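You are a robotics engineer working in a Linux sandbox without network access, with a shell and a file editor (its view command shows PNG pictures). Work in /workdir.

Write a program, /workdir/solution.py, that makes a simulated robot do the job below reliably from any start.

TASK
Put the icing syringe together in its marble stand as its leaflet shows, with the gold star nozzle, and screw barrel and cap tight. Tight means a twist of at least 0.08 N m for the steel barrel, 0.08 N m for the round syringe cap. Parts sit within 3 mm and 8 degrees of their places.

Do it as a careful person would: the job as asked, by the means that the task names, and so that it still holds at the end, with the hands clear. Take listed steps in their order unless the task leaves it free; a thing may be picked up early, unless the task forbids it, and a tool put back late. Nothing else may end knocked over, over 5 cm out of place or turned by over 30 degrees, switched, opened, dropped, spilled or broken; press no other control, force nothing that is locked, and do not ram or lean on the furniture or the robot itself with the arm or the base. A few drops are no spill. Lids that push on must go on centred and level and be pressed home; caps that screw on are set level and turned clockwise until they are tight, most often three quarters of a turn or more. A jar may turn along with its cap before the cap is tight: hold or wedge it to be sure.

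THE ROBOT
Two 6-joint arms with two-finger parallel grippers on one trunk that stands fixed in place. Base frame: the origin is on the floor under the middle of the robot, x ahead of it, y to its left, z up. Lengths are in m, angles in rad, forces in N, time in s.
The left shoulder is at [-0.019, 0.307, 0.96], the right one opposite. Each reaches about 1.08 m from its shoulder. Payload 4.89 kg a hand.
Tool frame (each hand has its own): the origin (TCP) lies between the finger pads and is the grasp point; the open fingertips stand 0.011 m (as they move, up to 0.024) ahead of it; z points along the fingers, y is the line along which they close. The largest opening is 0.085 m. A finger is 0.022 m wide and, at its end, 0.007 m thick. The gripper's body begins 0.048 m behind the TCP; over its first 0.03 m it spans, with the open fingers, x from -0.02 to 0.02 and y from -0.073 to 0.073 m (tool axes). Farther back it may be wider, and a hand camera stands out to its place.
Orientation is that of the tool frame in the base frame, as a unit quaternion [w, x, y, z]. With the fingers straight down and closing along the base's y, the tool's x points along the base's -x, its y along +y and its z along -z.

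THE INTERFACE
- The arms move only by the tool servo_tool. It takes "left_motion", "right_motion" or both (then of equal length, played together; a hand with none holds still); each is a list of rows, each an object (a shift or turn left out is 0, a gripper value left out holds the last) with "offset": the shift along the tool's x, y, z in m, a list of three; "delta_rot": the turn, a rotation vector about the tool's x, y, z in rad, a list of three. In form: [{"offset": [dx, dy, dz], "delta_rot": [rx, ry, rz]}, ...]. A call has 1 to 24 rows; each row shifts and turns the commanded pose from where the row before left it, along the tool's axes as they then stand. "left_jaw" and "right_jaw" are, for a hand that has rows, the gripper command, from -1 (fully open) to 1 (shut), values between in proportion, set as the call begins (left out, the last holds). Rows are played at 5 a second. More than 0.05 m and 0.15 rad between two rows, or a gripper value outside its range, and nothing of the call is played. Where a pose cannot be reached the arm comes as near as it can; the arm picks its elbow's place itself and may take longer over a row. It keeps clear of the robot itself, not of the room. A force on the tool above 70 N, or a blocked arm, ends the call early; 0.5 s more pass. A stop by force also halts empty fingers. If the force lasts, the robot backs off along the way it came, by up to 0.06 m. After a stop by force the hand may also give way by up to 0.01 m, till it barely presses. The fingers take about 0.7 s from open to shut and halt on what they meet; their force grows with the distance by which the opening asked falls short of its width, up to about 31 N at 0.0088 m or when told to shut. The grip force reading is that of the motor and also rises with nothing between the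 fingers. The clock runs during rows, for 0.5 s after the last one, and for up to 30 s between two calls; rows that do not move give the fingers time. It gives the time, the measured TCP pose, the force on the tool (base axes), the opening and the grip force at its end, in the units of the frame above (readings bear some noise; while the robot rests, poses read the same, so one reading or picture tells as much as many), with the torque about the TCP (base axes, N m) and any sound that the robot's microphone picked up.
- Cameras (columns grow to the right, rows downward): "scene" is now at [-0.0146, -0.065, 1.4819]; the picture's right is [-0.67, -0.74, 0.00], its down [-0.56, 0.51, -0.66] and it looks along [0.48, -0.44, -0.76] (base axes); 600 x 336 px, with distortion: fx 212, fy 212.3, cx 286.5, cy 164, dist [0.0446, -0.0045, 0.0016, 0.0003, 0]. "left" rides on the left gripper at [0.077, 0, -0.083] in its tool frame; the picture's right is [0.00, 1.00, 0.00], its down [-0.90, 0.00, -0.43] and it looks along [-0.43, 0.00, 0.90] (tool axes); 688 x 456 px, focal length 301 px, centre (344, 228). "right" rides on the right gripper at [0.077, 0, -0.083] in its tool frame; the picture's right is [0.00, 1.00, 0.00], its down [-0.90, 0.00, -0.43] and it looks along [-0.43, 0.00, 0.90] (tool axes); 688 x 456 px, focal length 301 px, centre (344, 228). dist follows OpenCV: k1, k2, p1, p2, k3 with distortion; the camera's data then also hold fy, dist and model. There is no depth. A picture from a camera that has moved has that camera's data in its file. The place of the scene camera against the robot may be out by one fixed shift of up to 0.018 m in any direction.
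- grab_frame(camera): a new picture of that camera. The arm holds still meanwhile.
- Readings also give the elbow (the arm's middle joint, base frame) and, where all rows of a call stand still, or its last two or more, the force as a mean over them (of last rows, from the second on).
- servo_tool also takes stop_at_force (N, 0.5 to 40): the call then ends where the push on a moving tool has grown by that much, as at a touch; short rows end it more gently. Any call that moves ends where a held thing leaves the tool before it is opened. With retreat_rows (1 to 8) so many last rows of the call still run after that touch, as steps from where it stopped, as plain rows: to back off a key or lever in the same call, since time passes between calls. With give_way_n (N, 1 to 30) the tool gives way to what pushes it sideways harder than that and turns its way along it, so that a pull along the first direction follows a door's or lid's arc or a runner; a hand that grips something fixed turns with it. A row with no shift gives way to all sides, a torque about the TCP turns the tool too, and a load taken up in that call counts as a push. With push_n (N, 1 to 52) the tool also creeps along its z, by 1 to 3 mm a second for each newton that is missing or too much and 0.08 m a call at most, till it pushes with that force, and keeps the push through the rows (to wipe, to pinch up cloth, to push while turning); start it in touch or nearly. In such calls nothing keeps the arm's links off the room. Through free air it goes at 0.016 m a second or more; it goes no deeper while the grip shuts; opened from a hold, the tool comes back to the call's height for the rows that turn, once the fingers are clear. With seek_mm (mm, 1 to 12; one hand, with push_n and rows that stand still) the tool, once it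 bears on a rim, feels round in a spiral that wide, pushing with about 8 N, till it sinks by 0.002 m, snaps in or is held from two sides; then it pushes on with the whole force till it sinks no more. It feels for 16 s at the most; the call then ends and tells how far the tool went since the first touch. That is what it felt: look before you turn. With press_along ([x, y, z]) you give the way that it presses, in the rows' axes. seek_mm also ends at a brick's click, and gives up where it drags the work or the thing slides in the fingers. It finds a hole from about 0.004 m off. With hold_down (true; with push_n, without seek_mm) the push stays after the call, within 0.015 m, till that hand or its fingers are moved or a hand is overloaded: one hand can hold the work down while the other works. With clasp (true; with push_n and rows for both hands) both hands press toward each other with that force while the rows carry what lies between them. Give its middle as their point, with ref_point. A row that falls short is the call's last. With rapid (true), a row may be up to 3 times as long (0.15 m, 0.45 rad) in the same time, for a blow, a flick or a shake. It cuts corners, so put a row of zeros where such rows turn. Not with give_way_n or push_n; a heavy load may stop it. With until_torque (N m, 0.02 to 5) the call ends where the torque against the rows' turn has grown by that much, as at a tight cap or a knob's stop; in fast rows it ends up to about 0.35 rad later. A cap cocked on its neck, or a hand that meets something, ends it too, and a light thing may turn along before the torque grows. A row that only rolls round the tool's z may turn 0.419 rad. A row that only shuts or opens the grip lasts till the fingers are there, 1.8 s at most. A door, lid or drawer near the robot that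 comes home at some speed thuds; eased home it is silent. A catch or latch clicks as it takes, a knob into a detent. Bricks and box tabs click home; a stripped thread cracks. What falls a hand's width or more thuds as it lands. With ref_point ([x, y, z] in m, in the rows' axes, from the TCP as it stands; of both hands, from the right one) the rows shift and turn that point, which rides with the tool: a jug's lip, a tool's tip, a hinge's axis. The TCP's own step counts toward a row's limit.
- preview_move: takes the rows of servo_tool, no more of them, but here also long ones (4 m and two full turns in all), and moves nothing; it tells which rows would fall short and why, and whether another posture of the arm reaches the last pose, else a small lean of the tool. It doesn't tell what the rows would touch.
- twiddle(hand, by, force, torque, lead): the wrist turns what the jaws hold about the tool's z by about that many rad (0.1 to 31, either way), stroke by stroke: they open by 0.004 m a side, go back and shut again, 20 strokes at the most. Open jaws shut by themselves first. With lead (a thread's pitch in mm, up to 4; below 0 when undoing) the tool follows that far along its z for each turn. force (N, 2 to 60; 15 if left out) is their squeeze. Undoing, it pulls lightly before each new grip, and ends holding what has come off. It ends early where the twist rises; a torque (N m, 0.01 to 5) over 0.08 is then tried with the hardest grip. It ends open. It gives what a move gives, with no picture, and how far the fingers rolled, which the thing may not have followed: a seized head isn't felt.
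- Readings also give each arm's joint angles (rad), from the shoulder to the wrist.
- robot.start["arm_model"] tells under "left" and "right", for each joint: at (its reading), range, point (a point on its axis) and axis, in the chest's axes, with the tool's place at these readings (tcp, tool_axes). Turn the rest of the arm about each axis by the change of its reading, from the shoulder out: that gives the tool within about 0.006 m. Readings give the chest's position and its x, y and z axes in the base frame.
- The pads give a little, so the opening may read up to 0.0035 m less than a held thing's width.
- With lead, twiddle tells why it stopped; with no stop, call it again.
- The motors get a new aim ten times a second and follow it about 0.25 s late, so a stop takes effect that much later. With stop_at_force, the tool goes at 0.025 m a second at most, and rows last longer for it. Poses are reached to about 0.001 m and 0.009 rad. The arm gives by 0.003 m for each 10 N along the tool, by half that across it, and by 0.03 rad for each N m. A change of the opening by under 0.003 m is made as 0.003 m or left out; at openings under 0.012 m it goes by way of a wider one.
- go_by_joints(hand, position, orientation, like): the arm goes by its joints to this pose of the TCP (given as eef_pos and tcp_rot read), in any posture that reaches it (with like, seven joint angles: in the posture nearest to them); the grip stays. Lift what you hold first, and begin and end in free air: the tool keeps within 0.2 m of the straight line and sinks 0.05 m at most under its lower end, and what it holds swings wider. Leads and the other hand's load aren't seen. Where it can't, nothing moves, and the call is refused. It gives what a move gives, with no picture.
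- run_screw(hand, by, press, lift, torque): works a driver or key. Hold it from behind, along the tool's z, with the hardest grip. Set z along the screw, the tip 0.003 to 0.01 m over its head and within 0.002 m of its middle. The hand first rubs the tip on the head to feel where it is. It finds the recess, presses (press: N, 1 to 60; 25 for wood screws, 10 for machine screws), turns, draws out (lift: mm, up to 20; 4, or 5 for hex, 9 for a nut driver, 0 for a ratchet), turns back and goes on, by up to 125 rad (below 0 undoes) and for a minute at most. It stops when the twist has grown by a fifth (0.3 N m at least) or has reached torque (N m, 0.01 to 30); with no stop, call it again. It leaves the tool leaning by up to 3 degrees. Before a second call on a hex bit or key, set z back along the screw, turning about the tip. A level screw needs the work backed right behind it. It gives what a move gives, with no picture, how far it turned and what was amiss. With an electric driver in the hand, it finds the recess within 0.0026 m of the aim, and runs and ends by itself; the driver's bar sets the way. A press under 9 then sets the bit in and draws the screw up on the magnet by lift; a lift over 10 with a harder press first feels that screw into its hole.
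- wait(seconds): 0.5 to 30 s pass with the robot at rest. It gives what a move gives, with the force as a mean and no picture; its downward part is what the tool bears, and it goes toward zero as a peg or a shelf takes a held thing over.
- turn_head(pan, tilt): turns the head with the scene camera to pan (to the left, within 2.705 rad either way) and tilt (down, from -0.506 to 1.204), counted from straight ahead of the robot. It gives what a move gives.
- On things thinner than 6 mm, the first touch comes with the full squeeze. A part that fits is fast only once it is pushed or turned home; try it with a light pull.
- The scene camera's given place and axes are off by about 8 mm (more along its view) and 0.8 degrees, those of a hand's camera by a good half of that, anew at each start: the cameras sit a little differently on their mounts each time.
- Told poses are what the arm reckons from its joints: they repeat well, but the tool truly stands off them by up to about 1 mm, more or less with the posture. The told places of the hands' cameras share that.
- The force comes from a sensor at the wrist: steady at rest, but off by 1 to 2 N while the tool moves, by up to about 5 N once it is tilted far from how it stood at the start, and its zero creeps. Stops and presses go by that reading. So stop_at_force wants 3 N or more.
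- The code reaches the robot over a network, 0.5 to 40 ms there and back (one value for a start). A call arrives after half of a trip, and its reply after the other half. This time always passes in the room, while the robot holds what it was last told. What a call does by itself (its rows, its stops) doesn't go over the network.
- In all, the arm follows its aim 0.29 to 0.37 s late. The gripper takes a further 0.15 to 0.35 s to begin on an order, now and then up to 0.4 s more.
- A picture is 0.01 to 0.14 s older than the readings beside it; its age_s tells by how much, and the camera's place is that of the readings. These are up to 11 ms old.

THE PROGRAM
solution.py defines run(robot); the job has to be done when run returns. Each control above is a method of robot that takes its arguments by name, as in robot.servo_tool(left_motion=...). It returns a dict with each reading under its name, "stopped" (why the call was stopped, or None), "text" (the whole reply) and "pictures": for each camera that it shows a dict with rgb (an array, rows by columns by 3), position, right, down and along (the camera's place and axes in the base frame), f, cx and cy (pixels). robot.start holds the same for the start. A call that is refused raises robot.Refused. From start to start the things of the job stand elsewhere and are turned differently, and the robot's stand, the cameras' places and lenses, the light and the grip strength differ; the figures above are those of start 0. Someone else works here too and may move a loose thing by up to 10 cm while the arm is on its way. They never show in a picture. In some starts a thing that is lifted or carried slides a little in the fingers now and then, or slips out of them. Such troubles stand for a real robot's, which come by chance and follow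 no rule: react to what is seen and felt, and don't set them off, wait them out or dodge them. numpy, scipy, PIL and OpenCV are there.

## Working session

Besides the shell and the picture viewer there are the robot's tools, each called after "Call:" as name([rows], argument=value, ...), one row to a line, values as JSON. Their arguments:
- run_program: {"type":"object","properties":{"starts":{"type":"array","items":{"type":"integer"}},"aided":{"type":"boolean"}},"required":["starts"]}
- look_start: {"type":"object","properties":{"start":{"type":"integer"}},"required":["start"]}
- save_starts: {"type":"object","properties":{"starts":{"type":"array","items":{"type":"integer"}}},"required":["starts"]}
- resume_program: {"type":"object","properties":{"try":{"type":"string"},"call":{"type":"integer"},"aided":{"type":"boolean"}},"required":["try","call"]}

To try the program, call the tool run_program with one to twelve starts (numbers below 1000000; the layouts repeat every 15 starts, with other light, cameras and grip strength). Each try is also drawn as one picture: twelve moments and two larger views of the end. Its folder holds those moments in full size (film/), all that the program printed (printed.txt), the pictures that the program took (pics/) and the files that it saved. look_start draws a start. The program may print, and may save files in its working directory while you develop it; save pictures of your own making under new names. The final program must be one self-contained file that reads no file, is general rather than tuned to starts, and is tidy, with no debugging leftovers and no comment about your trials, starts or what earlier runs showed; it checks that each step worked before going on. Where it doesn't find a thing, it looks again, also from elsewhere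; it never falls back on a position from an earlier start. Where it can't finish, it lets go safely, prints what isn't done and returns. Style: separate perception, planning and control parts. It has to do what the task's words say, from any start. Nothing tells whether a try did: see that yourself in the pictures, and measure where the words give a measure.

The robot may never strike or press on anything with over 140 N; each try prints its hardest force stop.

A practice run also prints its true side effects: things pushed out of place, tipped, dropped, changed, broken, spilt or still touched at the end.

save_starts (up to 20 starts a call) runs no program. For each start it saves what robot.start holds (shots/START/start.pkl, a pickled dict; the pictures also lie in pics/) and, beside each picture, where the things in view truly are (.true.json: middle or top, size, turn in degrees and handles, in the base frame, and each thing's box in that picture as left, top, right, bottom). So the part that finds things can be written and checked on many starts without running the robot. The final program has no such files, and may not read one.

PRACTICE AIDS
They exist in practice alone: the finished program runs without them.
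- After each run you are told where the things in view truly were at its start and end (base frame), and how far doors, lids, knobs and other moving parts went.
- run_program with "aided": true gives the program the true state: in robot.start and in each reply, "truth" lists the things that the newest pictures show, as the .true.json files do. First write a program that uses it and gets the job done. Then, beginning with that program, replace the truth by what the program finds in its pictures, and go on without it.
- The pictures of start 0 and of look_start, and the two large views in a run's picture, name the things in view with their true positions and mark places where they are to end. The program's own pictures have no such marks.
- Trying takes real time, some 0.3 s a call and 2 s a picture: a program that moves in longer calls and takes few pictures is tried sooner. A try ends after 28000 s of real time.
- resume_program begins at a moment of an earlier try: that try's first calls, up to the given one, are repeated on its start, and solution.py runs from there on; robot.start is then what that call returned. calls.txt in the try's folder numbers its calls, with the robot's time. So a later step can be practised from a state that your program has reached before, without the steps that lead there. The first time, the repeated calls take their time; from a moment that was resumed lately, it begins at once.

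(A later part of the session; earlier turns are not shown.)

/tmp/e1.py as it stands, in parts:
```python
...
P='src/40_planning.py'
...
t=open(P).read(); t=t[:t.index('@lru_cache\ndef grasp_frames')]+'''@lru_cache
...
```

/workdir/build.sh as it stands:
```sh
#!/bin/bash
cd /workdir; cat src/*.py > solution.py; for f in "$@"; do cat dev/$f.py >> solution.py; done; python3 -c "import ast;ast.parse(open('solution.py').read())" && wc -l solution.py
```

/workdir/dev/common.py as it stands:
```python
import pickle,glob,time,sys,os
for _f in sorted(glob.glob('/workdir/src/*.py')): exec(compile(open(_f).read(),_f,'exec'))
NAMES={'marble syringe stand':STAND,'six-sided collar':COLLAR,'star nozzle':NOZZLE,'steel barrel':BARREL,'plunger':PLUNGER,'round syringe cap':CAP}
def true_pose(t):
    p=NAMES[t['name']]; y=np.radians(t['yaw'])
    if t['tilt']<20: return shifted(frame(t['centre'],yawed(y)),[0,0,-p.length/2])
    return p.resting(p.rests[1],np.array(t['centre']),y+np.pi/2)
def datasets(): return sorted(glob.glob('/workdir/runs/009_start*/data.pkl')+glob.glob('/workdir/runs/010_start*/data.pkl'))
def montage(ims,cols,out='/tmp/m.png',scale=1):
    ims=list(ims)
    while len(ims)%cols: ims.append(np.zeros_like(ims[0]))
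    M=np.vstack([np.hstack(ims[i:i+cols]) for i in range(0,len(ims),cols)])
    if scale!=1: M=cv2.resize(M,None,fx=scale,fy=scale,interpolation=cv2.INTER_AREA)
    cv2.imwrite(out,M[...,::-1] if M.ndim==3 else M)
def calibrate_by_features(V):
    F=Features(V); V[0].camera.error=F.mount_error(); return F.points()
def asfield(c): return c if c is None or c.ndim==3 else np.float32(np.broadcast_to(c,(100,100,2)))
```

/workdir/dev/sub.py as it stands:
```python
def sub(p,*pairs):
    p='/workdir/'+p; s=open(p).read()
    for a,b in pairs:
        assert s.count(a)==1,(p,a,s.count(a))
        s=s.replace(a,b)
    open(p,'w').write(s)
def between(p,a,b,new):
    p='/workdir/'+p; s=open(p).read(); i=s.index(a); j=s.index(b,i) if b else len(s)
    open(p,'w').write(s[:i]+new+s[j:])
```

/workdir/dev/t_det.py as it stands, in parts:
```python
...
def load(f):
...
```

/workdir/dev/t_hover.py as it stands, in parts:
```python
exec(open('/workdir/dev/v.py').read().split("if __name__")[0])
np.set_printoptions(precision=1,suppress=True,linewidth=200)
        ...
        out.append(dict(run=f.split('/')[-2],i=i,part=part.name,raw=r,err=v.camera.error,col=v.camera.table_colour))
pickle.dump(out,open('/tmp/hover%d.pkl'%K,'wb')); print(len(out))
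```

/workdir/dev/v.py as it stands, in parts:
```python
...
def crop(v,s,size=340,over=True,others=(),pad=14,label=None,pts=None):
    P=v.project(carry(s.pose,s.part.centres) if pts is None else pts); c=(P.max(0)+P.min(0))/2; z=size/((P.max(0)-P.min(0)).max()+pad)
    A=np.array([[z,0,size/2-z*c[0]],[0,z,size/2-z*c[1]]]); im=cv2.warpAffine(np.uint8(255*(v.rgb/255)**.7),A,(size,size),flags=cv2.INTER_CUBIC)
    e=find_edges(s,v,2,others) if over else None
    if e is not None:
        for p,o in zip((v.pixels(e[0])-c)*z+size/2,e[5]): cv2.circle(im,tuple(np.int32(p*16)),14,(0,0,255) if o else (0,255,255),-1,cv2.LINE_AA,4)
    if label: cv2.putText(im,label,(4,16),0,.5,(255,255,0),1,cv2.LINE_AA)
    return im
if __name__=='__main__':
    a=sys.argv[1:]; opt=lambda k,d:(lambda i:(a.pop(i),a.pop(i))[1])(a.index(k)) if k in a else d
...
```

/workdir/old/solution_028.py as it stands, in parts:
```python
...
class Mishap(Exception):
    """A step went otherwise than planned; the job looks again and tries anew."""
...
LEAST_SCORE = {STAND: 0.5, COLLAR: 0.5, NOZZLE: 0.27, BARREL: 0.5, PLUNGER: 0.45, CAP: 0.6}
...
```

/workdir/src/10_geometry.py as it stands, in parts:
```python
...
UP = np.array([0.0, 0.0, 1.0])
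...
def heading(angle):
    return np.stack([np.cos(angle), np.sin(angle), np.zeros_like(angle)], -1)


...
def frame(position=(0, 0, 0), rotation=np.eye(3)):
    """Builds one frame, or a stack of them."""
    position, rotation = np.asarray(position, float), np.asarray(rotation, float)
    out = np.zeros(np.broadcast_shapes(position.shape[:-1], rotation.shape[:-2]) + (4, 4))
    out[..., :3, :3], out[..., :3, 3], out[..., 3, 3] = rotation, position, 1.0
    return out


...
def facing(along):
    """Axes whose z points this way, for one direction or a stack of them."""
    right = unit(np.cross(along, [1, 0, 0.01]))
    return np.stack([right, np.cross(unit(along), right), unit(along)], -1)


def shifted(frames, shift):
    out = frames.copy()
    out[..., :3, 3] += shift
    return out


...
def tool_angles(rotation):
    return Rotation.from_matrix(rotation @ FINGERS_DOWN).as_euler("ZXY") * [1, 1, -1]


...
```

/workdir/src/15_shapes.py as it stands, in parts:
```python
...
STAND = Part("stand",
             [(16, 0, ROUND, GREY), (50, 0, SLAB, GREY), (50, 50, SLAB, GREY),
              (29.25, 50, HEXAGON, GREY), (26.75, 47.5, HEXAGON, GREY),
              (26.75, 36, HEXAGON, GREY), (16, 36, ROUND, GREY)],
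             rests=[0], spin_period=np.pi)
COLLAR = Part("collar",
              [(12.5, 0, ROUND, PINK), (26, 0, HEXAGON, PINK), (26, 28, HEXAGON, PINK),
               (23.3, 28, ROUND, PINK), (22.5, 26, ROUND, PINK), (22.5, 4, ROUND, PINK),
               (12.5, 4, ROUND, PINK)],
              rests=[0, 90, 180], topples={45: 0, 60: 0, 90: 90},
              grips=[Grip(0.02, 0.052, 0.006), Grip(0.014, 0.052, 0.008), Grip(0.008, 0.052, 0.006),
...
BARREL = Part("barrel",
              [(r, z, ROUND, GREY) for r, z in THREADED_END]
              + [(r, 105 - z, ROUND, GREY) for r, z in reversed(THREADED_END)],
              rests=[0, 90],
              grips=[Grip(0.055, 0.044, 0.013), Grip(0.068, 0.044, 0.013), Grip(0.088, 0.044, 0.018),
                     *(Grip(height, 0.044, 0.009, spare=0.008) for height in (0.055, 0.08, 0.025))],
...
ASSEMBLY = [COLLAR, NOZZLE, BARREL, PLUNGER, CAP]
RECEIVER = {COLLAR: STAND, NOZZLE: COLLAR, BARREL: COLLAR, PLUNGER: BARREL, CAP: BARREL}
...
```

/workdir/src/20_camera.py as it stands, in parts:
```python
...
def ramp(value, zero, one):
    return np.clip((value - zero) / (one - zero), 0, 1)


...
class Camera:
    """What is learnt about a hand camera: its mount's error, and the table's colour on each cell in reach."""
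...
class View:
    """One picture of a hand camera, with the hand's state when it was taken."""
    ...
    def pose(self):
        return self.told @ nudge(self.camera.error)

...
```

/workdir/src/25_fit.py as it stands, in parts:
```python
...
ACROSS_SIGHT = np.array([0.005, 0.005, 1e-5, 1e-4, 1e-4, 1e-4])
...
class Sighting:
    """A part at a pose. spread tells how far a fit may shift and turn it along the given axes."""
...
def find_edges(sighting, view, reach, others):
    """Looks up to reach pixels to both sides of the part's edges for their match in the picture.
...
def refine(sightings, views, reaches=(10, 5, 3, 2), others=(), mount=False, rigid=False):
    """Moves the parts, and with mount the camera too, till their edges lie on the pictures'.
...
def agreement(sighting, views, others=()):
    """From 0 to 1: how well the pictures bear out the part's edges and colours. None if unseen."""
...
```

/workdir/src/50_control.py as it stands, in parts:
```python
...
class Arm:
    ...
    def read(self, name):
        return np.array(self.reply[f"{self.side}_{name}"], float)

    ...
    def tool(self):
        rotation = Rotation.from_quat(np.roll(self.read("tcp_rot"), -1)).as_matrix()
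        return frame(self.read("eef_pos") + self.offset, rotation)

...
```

```bash
cd /workdir; cat > dev/t_hover2.py <<'E'
exec(open('/workdir/dev/v.py').read().split("if __name__")[0])
np.set_printoptions(precision=1,suppress=True,linewidth=200)
K=int(sys.argv[1]); P={p.name:p for p in NAMES.values()}; res=[]
for h in pickle.load(open('/tmp/hover%d.pkl'%K,'rb')):
    r=h['raw']; v=View(r['pic'],Camera(h['err'],h['col']),r['tool'],r['gap']); part=P[h['part']]
    T={NAMES[t['name']]:t for t in r['truth']}; done=ASSEMBLY[:ASSEMBLY.index(part)]
    seen={P[n]:Sighting(P[n],q) for n,q in r['seen'].items()}
    rot=seen[STAND].pose[:3,:3]
    held=Sighting(part,frame(np.array(T[part]['centre'])-part.length/2*UP,rot))
    group=[Sighting(p,seen[p].pose) for p in [*done[::-1],STAND]]
    others=[s for p,s in seen.items() if p not in [*done,STAND,part]]+[held]
    def sc(): return [agreement(s,[v],others+group) for s in group]
    def ev():
        tot=0;m=0
        for s in group:
            e=find_edges(s,v,3,others+group)
            if e is not None: tot+=e[4].sum(); m+=(e[3]*ramp(np.abs(e[2]),1.8,.8))@e[4]
        return m,tot
    s0,e0=sc(),ev(); m0=group[0].middle
    group[0].spread,group[0].axes=ACROSS_SIGHT,facing(m0-v.pose[:3,3])
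    refine(group,[v],(8,5,3,2),others,rigid=True); s1,e1=sc(),ev(); sh=group[0].middle-m0
    rec=RECEIVER[part]; err0=(seen[rec].middle-T[rec]['centre'])[:2] if rec in T else np.zeros(2)
    res.append(dict(run=h['run'],i=h['i'],part=h['part'],s0=s0,s1=s1,e0=e0,e1=e1,sh=sh*1000,err0=err0*1000))
pickle.dump(res,open('/tmp/hres%d.pkl'%K,'wb'))
E
(python3 dev/t_hover2.py 0 & python3 dev/t_hover2.py 1; wait) 2>&1 | tail; cat > /tmp/a.py <<'E'
import pickle,numpy as np
np.set_printoptions(precision=1,suppress=True,linewidth=200)
R=sum([pickle.load(open('/tmp/hres%d.pkl'%k,'rb')) for k in (0,1)],[])
for p in ('collar','star nozzle','barrel','plunger','cap'):
    Q=[r for r in R if r['part']==p and np.linalg.norm(r['err0'])<4]
    n=lambda f:np.percentile([np.linalg.norm(f(r)) for r in Q],[50,90,100])
    print(p,len(Q),'shift',n(lambda r:r['sh'][:2]),'err before',n(lambda r:r['err0']),'after',n(lambda r:r['err0']+r['sh'][:2]))
f=lambda s:[None if x is None else round(float(x),2) for x in s]
for r in sorted(R,key=lambda r:-np.linalg.norm(r['sh'][:2]))[:22]:
    print(r['run'],r['i'],r['part'],'sh',r['sh'][:2],'err0',r['err0'],f(r['s0']),f(r['s1']),np.round(r['e0']),np.round(r['e1']))
E
python3 /tmp/a.py
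```

```text
collar 61 shift [0.4 0.7 1.8] err before [1.  2.  2.7] after [1.  1.7 2.1]
star nozzle 56 shift [0.3 0.5 1.6] err before [1.1 1.5 1.9] after [1.  1.4 2. ]
barrel 52 shift [0.4 2.1 3.7] err before [1.  1.5 2.3] after [1.  2.  4.6]
plunger 52 shift [0.3 0.5 0.7] err before [0.9 1.8 2.4] after [1.  1.9 2.5]
cap 49 shift [0.3 0.6 0.8] err before [0.9 1.9 2.2] after [1.  1.6 2.1]
022_start64 37 barrel sh [-3.3 -1.5] err0 [ 2.2 -0.4] [None, 0.69, 0.1] [None, 0.66, 0.25] [500. 786.] [399. 772.]
016_start43 28 barrel sh [-3.3  0.9] err0 [-1.1  0.4] [None, 0.57, 0.33] [0.0, 0.73, 0.26] [656. 909.] [482. 803.]
026_start96 63 barrel sh [-2.4 -2.2] err0 [1.  0.5] [None, 0.29, 0.13] [None, 0.68, 0.23] [387. 828.] [553. 954.]
022_start60 38 barrel sh [-1.2 -2.4] err0 [0.6 1.1] [None, 0.37, 0.15] [0.13, 0.73, 0.18] [270. 559.] [371. 558.]
023_start88 28 barrel sh [-1.   2.3] err0 [0.2 0.2] [None, 0.72, 0.35] [None, 0.67, 0.27] [529. 824.] [536. 918.]
019_start48 64 barrel sh [ 1.8 -1.1] err0 [-1.  -0.4] [0.13, 0.32, 0.21] [0.21, 0.68, 0.37] [314. 708.] [384. 579.]
024_start78 52 barrel sh [-1.6 -0.8] err0 [-0.9  0.2] [None, 0.75, 0.1] [None, 0.76, 0.12] [466. 548.] [391. 474.]
022_start60 24 collar sh [-1.7 -0.4] err0 [2.2 1.6] [0.45] [0.73] [418. 990.] [ 813. 1010.]
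022_start60 30 star nozzle sh [-1.5 -0.5] err0 [0.8 0.8] [0.62, 0.3] [0.64, 0.81] [ 838. 1767.] [1299. 1733.]
022_start61 28 barrel sh [-1.2 -0.8] err0 [0.5 0.9] [None, 0.33, 0.08] [None, 0.81, 0.33] [353. 825.] [677. 827.]
022_start60 66 barrel sh [-0.  -1.3] err0 [0.8 0.7] [None, 0.7, 0.24] [None, 0.78, 0.34] [524. 783.] [618. 841.]
025_start91 39 barrel sh [-0.6 -1. ] err0 [ 0.2 -0.6] [None, 0.35, 0.27] [None, 0.61, 0.39] [469. 921.] [ 752. 1001.]
023_start86 28 barrel sh [-0.8 -0.6] err0 [-0.6  1.1] [None, 0.21, 0.41] [None, 0.8, 0.89] [ 368. 1197.] [ 938. 1205.]
026_start95 44 collar sh [ 0.5 -0.8] err0 [-0.5  0.2] [0.44] [0.86] [443. 955.] [847. 963.]
026_start95 61 star nozzle sh [ 0.3 -0.8] err0 [-0.4  0.7] [0.51, 0.51] [0.83, 0.87] [1012. 1714.] [1460. 1717.]
024_start87 56 cap sh [-0.7 -0.5] err0 [-0.5  0.9] [0.84, 0.67, None, 0.56, 0.86] [0.66, 0.76, None, 0.84, 0.93] [1250. 1775.] [1451. 1784.]
025_start90 32 barrel sh [ 0.7 -0.4] err0 [0.  1.8] [None, 0.5, 0.33] [None, 0.7, 0.43] [640. 960.] [ 828. 1010.]
020_start53 28 collar sh [0.5 0.6] err0 [ 0.7 -0.7] [0.51] [0.81] [ 573. 1074.] [ 898. 1074.]
020_start51 25 collar sh [0.7 0.2] err0 [-0.6  0.7] [0.62] [0.9] [ 567. 1047.] [ 884. 1021.]
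016_start44 42 barrel sh [ 0.5 -0.6] err0 [-0.3 -0.5] [0.67, 0.38, 0.66] [0.58, 0.57, 0.88] [ 692. 1345.] [ 986. 1344.]
020_start54 25 collar sh [0.1 0.7] err0 [-0.1  0.4] [0.74] [0.91] [ 752. 1046.] [ 918. 1054.]
022_start63 27 collar sh [-0.1 -0.7] err0 [1.4 0.1] [0.65] [0.92] [ 627. 1013.] [ 920. 1034.]
```

```bash
cd /workdir; cat > /tmp/b.py <<'E'
exec(open('/workdir/dev/v.py').read().split("if __name__")[0])
import re
P={p.name:p for p in NAMES.values()}; ims=[]
H={(h['run'],h['i']):h for k in (0,1) for h in pickle.load(open('/tmp/hover%d.pkl'%k,'rb'))}
for key in [('022_start64',37),('016_start43',28),('026_start96',63),('022_start60',38),('023_start88',28),('019_start48',64),('024_start78',52),('022_start61',28)]:
    h=H[key]; r=h['raw']; v=View(r['pic'],Camera(h['err'],h['col']),r['tool'],r['gap']); part=BARREL
    T={NAMES[t['name']]:t for t in r['truth']}; seen={P[n]:Sighting(P[n],q) for n,q in r['seen'].items()}
    held=Sighting(part,frame(np.array(T[part]['centre'])-part.length/2*UP))
    ims.append(crop(v,seen[COLLAR],400,others=[held,seen[STAND]],pad=40,label='%s %d'%key))
    print(key,np.degrees(tool_angles(v.tool[:3,:3])).round(),'true off',(np.array(T[part]['centre'])-T[COLLAR]['centre'])[:2].round(3))
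    for l in open('/workdir/runs/%s/log.txt'%key[0]):
        try: t=float(l[:7])
        except: continue
        if r['time']-.1<=t<r['time']+12 and re.search('lower|assembly transf|inhand',l): print('    ',l.rstrip()[:150])
montage(ims,4)
E
python3 /tmp/b.py
```

```text
('022_start64', 37) [-126.    0.  -60.] true off [0.001 0.003]
      207.6 inhand barrel 0.56 d [-3.0, -0.3, 4.3] rot [0.0, -1.3, 0.1] true [-2.9, -2.2, 4.7]
      207.6 inhand barrel 0.56 d [-3.0, -0.3, 4.3] rot [0.0, -1.3, 0.1] true [-2.9, -2.2, 4.7]
      207.6 assembly transfer bar | and 0.29 [-1.6, -2.3, 0.0] | lar 0.69 [-1.1, -1.9, 0.0] | zle None [-0.4, -2.2, 0.5]
      215.8 lower True foot-target [1.6, 0.2, 5.5] F [-0.6, -0.7, -2.0]
('016_start43', 28) [146.  -0. -60.] true off [0. 0.]
      153.9 inhand barrel 0.67 d [-0.6, 0.0, 0.2] rot [0.0, -0.0, 0.1] true [-0.4, -0.2, 1.8]
      153.9 assembly transfer bar | and 0.27 [-4.6, 1.3, -0.0] | lar 0.78 [-4.2, 1.2, -0.0] | zle None [-4.1, 1.1, 0.5]
('026_start96', 63) [-122.    0.  -60.] true off [0.    0.001]
      424.3 inhand barrel 0.63 d [-0.7, -0.1, -0.1] rot [-0.0, 0.0, -0.0] true [0.1, -1.1, 0.4]
      424.3 inhand barrel 0.63 d [-0.7, -0.1, -0.1] rot [-0.0, 0.0, -0.0] true [0.1, -1.1, 0.4]
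      424.3 assembly transfer bar | and 0.25 [-1.0, -2.4, -0.0] | lar 0.63 [-1.4, -1.7, -0.0] | zle 0.00 [-1.0, -2.5, 0.5]
      434.6 lower False foot-target [-0.4, -0.3, 18.8] F [1.3, -1.6, 0.4]
      435.7 inhand barrel 0.67 d [-0.5, -0.1, -0.3] rot [0.0, 0.2, 0.0] true [-0.8, -1.1, 0.1]
      435.7 assembly transfer bar | and 0.30 [-1.4, -2.3, -0.0] | lar 0.60 [-1.7, -1.6, -0.0] | zle None [-1.4, -2.4, 0.5]
('022_start60', 38) [-97.  -0. -75.] true off [0. 0.]
      228.3 inhand barrel 0.72 d [-0.6, 0.1, -0.1] rot [0.0, -0.4, 0.1] true [-1.4, 0.0, 1.1]
      238.0 inhand barrel 0.79 d [-0.6, 0.2, 0.6] rot [0.0, -0.3, 0.2] true [-1.6, -0.4, 2.2]
('023_start88', 28) [147.   0. -60.] true off [0.    0.001]
      159.4 inhand barrel 0.62 d [-1.3, -0.6, -0.2] rot [-0.0, -0.1, -0.1] true [-0.8, -0.7, -0.1]
      159.4 assembly transfer bar | and 0.27 [-0.9, 2.4, -0.0] | lar 0.60 [-0.8, 2.5, -0.0] | zle None [-0.1, 2.1, 0.5]
      162.9 lower False foot-target [0.6, -0.1, 16.9] F [1.2, -0.5, -2.0]
      163.9 inhand barrel 0.63 d [-1.0, -0.2, -0.0] rot [-0.0, -0.1, -0.0] true [-1.2, 0.4, 0.1]
      163.9 assembly transfer bar | and 0.25 [-1.4, 1.9, -0.0] | lar 0.77 [-0.3, 1.0, -0.0] | zle None [-0.6, 0.6, 0.5]
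      168.2 lower True foot-target [0.6, -0.9, -0.3] F [2.2, -0.5, -0.5]
('019_start48', 64) [-80.  -0. -75.] true off [-0.001  0.001]
      389.9 inhand barrel 0.73 d [-0.4, 0.4, -0.5] rot [-0.0, -0.0, 0.0] true [0.3, 0.3, 1.8]
      389.9 assembly transfer bar | and 0.37 [2.3, -1.0, -0.0] | lar 0.77 [0.8, -1.4, -0.0] | zle 0.35 [1.6, -1.1, 0.5]
      394.7 lower True foot-target [-0.4, -0.1, -1.9] F [-1.6, -1.3, 4.0]
('024_start78', 52) [ 41.   0. -60.] true off [0.    0.001]
      428.7 inhand barrel 0.70 d [-1.4, -0.2, -0.2] rot [0.0, -0.1, 0.0] true [-1.4, -0.5, 0.1]
      428.7 assembly transfer bar | and 0.11 [-1.6, -0.1, -0.0] | lar 0.73 [-2.4, -0.6, -0.0] | zle None [-2.2, -0.5, 0.5]
      433.0 lower True foot-target [0.4, -0.1, 0.3] F [-0.9, 1.7, 1.6]
('022_start61', 28) [-145.   -0.  -60.] true off [0.001 0.   ]
      160.9 inhand barrel 0.64 d [0.2, 0.1, -0.7] rot [-0.0, 0.5, -0.1] true [1.0, 1.2, -1.0]
      160.9 assembly transfer bar | and 0.33 [-1.1, 0.3, -0.0] | lar 0.79 [-0.7, 0.2, -0.0] | zle None [-1.4, 0.1, 0.5]
      165.2 lower True foot-target [0.4, -0.1, -0.3] F [-1.2, 0.8, 1.0]
```

View /tmp/m.png

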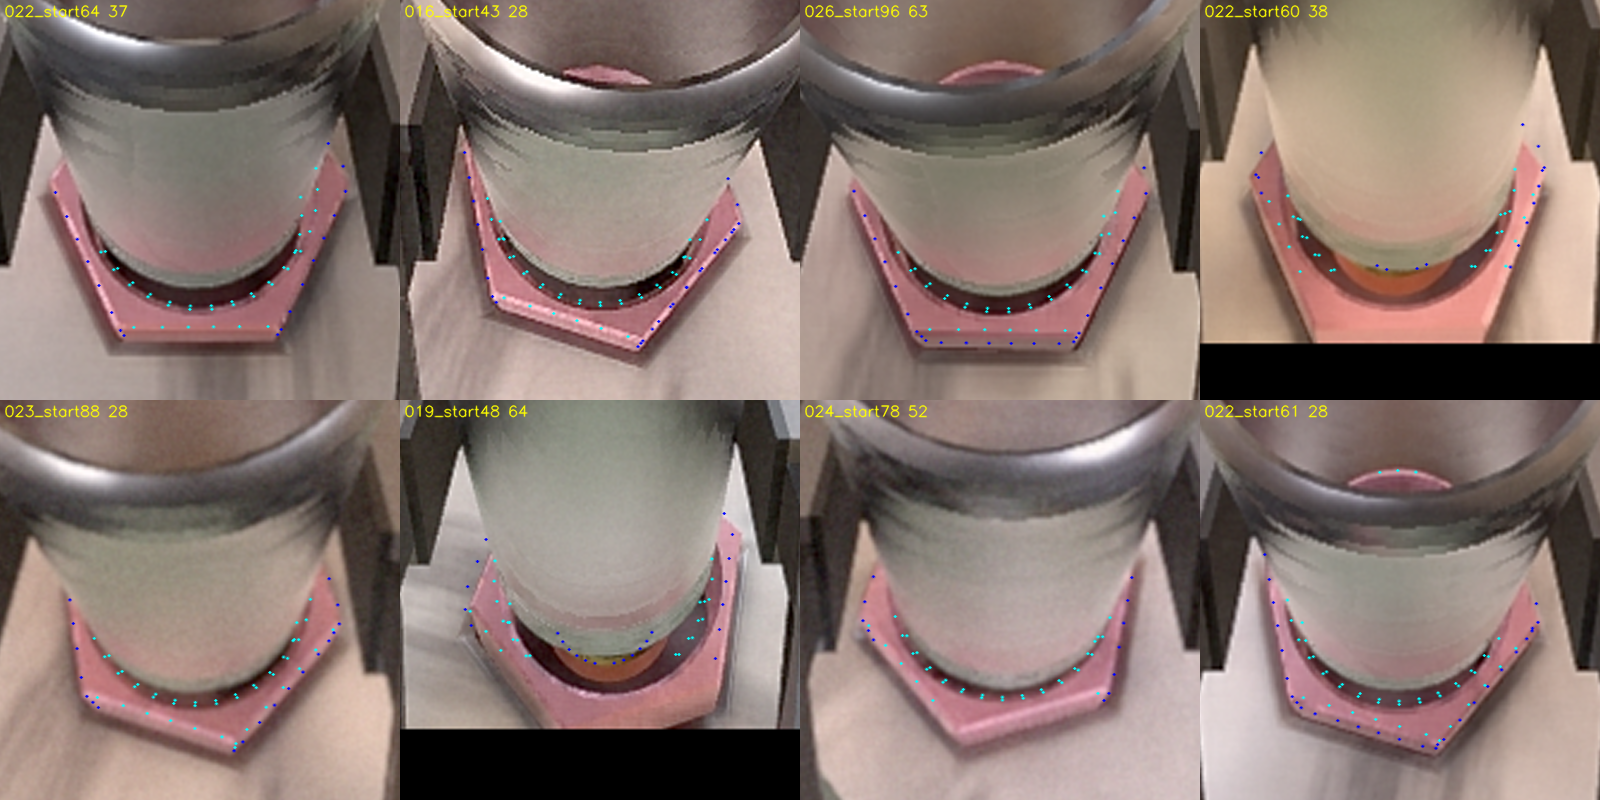

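```bash
cd /workdir; cat > dev/t_hover3.py <<'E'
exec(open('/workdir/dev/v.py').read().split("if __name__")[0])
K=int(sys.argv[1]); P={p.name:p for p in NAMES.values()}; res=[]; rng=np.random.default_rng(K)
for h in pickle.load(open('/tmp/hover%d.pkl'%K,'rb')):
    r=h['raw']; v=View(r['pic'],Camera(h['err'],h['col']),r['tool'],r['gap']); part=P[h['part']]
    T={NAMES[t['name']]:t for t in r['truth']}; done=ASSEMBLY[:ASSEMBLY.index(part)]
    seen={P[n]:Sighting(P[n],q) for n,q in r['seen'].items()}
    held=Sighting(part,frame(np.array(T[part]['centre'])-part.length/2*UP,seen[STAND].pose[:3,:3]))
    others=[s for p,s in seen.items() if p not in [*done,STAND,part]]+[held]
    rec=RECEIVER[part]; o=dict(run=h['run'],i=h['i'],part=h['part'],err0=(seen[rec].middle-T[rec]['centre'])[:2]*1000 if rec in T else np.zeros(2))
    for pn,pert in (('0',np.zeros(3)),('3',.003*heading(rng.uniform(0,6.3)))):
        for name,reach in (('near',(3,2)),('near2',(2,2)),('wide',(8,5,3,2))):
            group=[Sighting(p,shifted(seen[p].pose,pert)) for p in [*done[::-1],STAND]]
            m0=group[0].middle-pert
            group[0].spread,group[0].axes=ACROSS_SIGHT,facing(m0-v.pose[:3,3])
            refine(group,[v],reach,others,rigid=True); sh=group[0].middle-m0
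            o[name+pn]=(sh[:2]*1000,max([x for s in group if (x:=agreement(s,[v],others+group)) is not None],default=1))
    res.append(o)
pickle.dump(res,open('/tmp/hres%d.pkl'%K,'wb'))
E
(python3 dev/t_hover3.py 0 & python3 dev/t_hover3.py 1; wait) 2>&1 | tail; cat > /tmp/a.py <<'E'
import pickle,numpy as np
np.set_printoptions(precision=2,suppress=True,linewidth=200)
R=sum([pickle.load(open('/tmp/hres%d.pkl'%k,'rb')) for k in (0,1)],[])
for p in ('collar','star nozzle','barrel','plunger','cap'):
    Q=[r for r in R if r['part']==p and np.linalg.norm(r['err0'])<4]
    for k in ('near0','near20','wide0','near3','near23','wide3'):
        print(p[:6],k.ljust(6),'off',np.percentile([np.linalg.norm(r[k][0]) for r in Q],[50,80,90,100]),'score',np.percentile([r[k][1] for r in Q],[0,10,50,90,100]))
for r in R:
    if r['part']=='barrel' and np.linalg.norm(r['wide0'][0])>1: print(r['run'],*[(r[k][0].round(1),round(r[k][1],2)) for k in ('near0','near20','wide0')])
E
python3 /tmp/a.py | sed 's/array//g;s/np.float64//g'
```

```text
collar near0  off [0.36 0.52 0.68 0.89] score [0.53 0.85 0.91 0.95 0.97]
collar near20 off [0.36 0.51 0.67 0.83] score [0.51 0.85 0.91 0.95 0.97]
collar wide0  off [0.36 0.52 0.69 1.77] score [0.73 0.85 0.91 0.95 0.97]
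collar near3  off [2.54 2.9  3.24 3.73] score [0.12 0.19 0.43 0.56 0.87]
collar near23 off [2.77 3.17 3.33 3.71] score [0.12 0.18 0.3  0.54 0.69]
collar wide3  off [0.38 0.67 0.85 1.94] score [0.38 0.7  0.85 0.92 0.96]
star n near0  off [0.26 0.44 0.48 0.88] score [0.69 0.81 0.88 0.92 0.95]
star n near20 off [0.26 0.41 0.48 0.86] score [0.69 0.82 0.88 0.92 0.95]
star n wide0  off [0.27 0.44 0.49 1.59] score [0.69 0.81 0.88 0.92 0.95]
star n near3  off [2.59 2.88 2.99 3.16] score [0.3  0.35 0.45 0.6  0.7 ]
star n near23 off [2.81 3.07 3.16 3.26] score [0.28 0.34 0.43 0.55 0.72]
star n wide3  off [0.4  0.67 0.95 2.98] score [0.47 0.77 0.86 0.91 0.93]
barrel near0  off [0.37 0.49 0.66 1.18] score [0.4  0.63 0.82 0.96 1.  ]
barrel near20 off [0.31 0.41 0.57 1.05] score [0.33 0.65 0.79 0.96 1.  ]
barrel wide0  off [0.44 0.98 2.05 3.67] score [0.61 0.7  0.83 0.96 1.  ]
barrel near3  off [2.73 2.98 3.12 3.4 ] score [0.29 0.37 0.53 0.7  1.  ]
barrel near23 off [2.83 3.04 3.12 3.32] score [0.28 0.32 0.49 0.67 1.  ]
barrel wide3  off [1.78 2.44 2.76 3.46] score [0.5  0.59 0.71 0.89 1.  ]
plunge near0  off [0.29 0.45 0.49 0.68] score [0.84 0.89 0.93 0.96 1.  ]
plunge near20 off [0.29 0.45 0.49 0.67] score [0.84 0.89 0.93 0.96 1.  ]
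plunge wide0  off [0.3  0.46 0.52 0.71] score [0.85 0.88 0.93 0.96 1.  ]
plunge near3  off [1.82 2.42 2.96 3.04] score [0.41 0.58 0.76 0.94 1.  ]
plunge near23 off [2.63 2.9  3.   3.13] score [0.34 0.5  0.62 0.89 1.  ]
plunge wide3  off [0.4  0.58 0.75 3.  ] score [0.83 0.88 0.93 0.95 1.  ]
cap near0  off [0.26 0.39 0.54 0.77] score [0.83 0.89 0.93 0.95 0.99]
cap near20 off [0.25 0.39 0.47 0.71] score [0.83 0.89 0.92 0.95 0.99]
cap wide0  off [0.28 0.4  0.56 0.83] score [0.85 0.89 0.93 0.96 0.99]
cap near3  off [2.34 2.75 2.91 3.24] score [0.42 0.51 0.61 0.82 0.97]
cap near23 off [2.68 3.   3.2  3.4 ] score [0.38 0.46 0.6  0.74 0.96]
cap wide3  off [0.3  0.45 0.55 0.7 ] score [0.83 0.89 0.93 0.95 0.98]
016_start43 (([-0.6,  0.1]), (0.65)) (([-0.6,  0.1]), (0.69)) (([-3.3,  0.9]), (0.73))
022_start60 (([0.3, 0.2]), (0.4)) (([0.3, 0.3]), (0.4)) (([-1.2, -2.4]), (0.73))
022_start60 (([-0.2, -0.3]), (0.62)) (([-0.1, -0.1]), (0.67)) (([-0. , -1.3]), (0.78))
022_start64 (([-0.7, -0.3]), (0.8)) (([-0.6, -0.3]), (0.8)) (([-3.3, -1.5]), (0.66))
023_start86 (([-0.4, -0.1]), (0.63)) (([0. , 0.2]), (0.48)) (([-0.8, -0.6]), (0.89))
023_start88 (([-0.3,  0.4]), (0.73)) (([-0.3,  0.4]), (0.7)) (([-1. ,  2.3]), (0.67))
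025_start91 (([-0.5, -1. ]), (0.56)) (([-0.1, -0.4]), (0.44)) (([-0.6, -1. ]), (0.61))
019_start48 (([0.3, 0.2]), (0.4)) (([0.2, 0.2]), (0.33)) (([ 1.8, -1.1]), (0.68))
022_start61 (([-1. , -0.7]), (0.81)) (([-0.9, -0.5]), (0.76)) (([-1.2, -0.8]), (0.81))
024_start78 (([ 0.3, -0.1]), (0.74)) (([ 0.4, -0.1]), (0.75)) (([-1.6, -0.8]), (0.76))
026_start96 (([-0.6, -0.5]), (0.6)) (([-0.5, -0.5]), (0.56)) (([-2.4, -2.2]), (0.68))
```

```bash
cd /workdir; (python3 dev/t_hover2.py 0 & python3 dev/t_hover2.py 1; wait) 2>&1 | tail; cat > /tmp/a.py <<'E'
import pickle,numpy as np
np.set_printoptions(precision=2,suppress=True,linewidth=200)
R=sum([pickle.load(open('/tmp/hres%d.pkl'%k,'rb')) for k in (0,1)],[])
for p in ('collar','star nozzle','barrel','plunger','cap'):
    Q=[r for r in R if r['part']==p and np.linalg.norm(r['err0'])<4]
    print(p,'stand score',np.percentile([r['s1'][-1] or 0 for r in Q],[0,10,50,90]))
print(sorted((round(float(r['s1'][-1] or 0),2),round(float(np.linalg.norm(r['sh'][:2])),1)) for r in R if r['part']=='barrel'))
E
python3 /tmp/a.py
```

```text
collar stand score [0.73 0.85 0.91 0.95]
star nozzle stand score [0.69 0.81 0.88 0.92]
barrel stand score [0.   0.25 0.81 0.95]
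plunger stand score [0.   0.87 0.92 0.95]
cap stand score [0.85 0.87 0.91 0.94]
[(0.0, 0.0), (0.0, 0.6), (0.12, 1.8), (0.18, 2.7), (0.23, 3.3), (0.25, 3.7), (0.26, 3.4), (0.27, 2.6), (0.33, 1.4), (0.34, 1.3), (0.37, 2.1), (0.39, 0.1), (0.39, 1.2), (0.4, 0.6), (0.43, 0.8), (0.59, 0.4), (0.71, 0.5), (0.73, 0.5), (0.74, 0.2), (0.74, 0.6), (0.75, 0.3), (0.76, 0.5), (0.77, 0.2), (0.77, 0.6), (0.79, 0.5), (0.81, 0.3), (0.81, 0.5), (0.82, 0.2), (0.82, 0.4), (0.84, 0.4), (0.84, 0.4), (0.86, 0.3), (0.86, 0.4), (0.86, 0.4), (0.88, 0.2), (0.88, 0.8), (0.89, 0.2), (0.89, 0.6), (0.89, 1.0), (0.91, 0.2), (0.92, 0.2), (0.92, 0.4), (0.93, 0.3), (0.93, 0.4), (0.93, 0.4), (0.93, 0.5), (0.95, 0.4), (0.95, 0.4), (0.96, 0.2), (0.97, 0.2), (0.98, 0.2), (0.98, 0.2)]
```

```bash
cd /workdir; python3 - <<'E'
exec(open('dev/sub.py').read())
between('src/30_model.py',"        scores = [score for sighting in group","    def check_seated",'''        scores = [agreement(sighting, views, others + group) for sighting in group]
        shift = group[0].middle - self.seen[group[0].part].middle
        if np.linalg.norm(shift) > limit or max(set(scores) - {None}, default=1.0) < 0.38:
            raise Mishap("the stand is no longer where it was")
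        if (scores[-1] or 0.0) > LEAST_SCORE[STAND]:  # With the stand mostly hidden, a fit may take a wrong edge.
            for sighting in group:
                self.seen[sighting.part] = Sighting(sighting.part, shifted(sighting.pose, -shift * UP))

''')
E
./build.sh debug
```

```text
2060 solution.py
```

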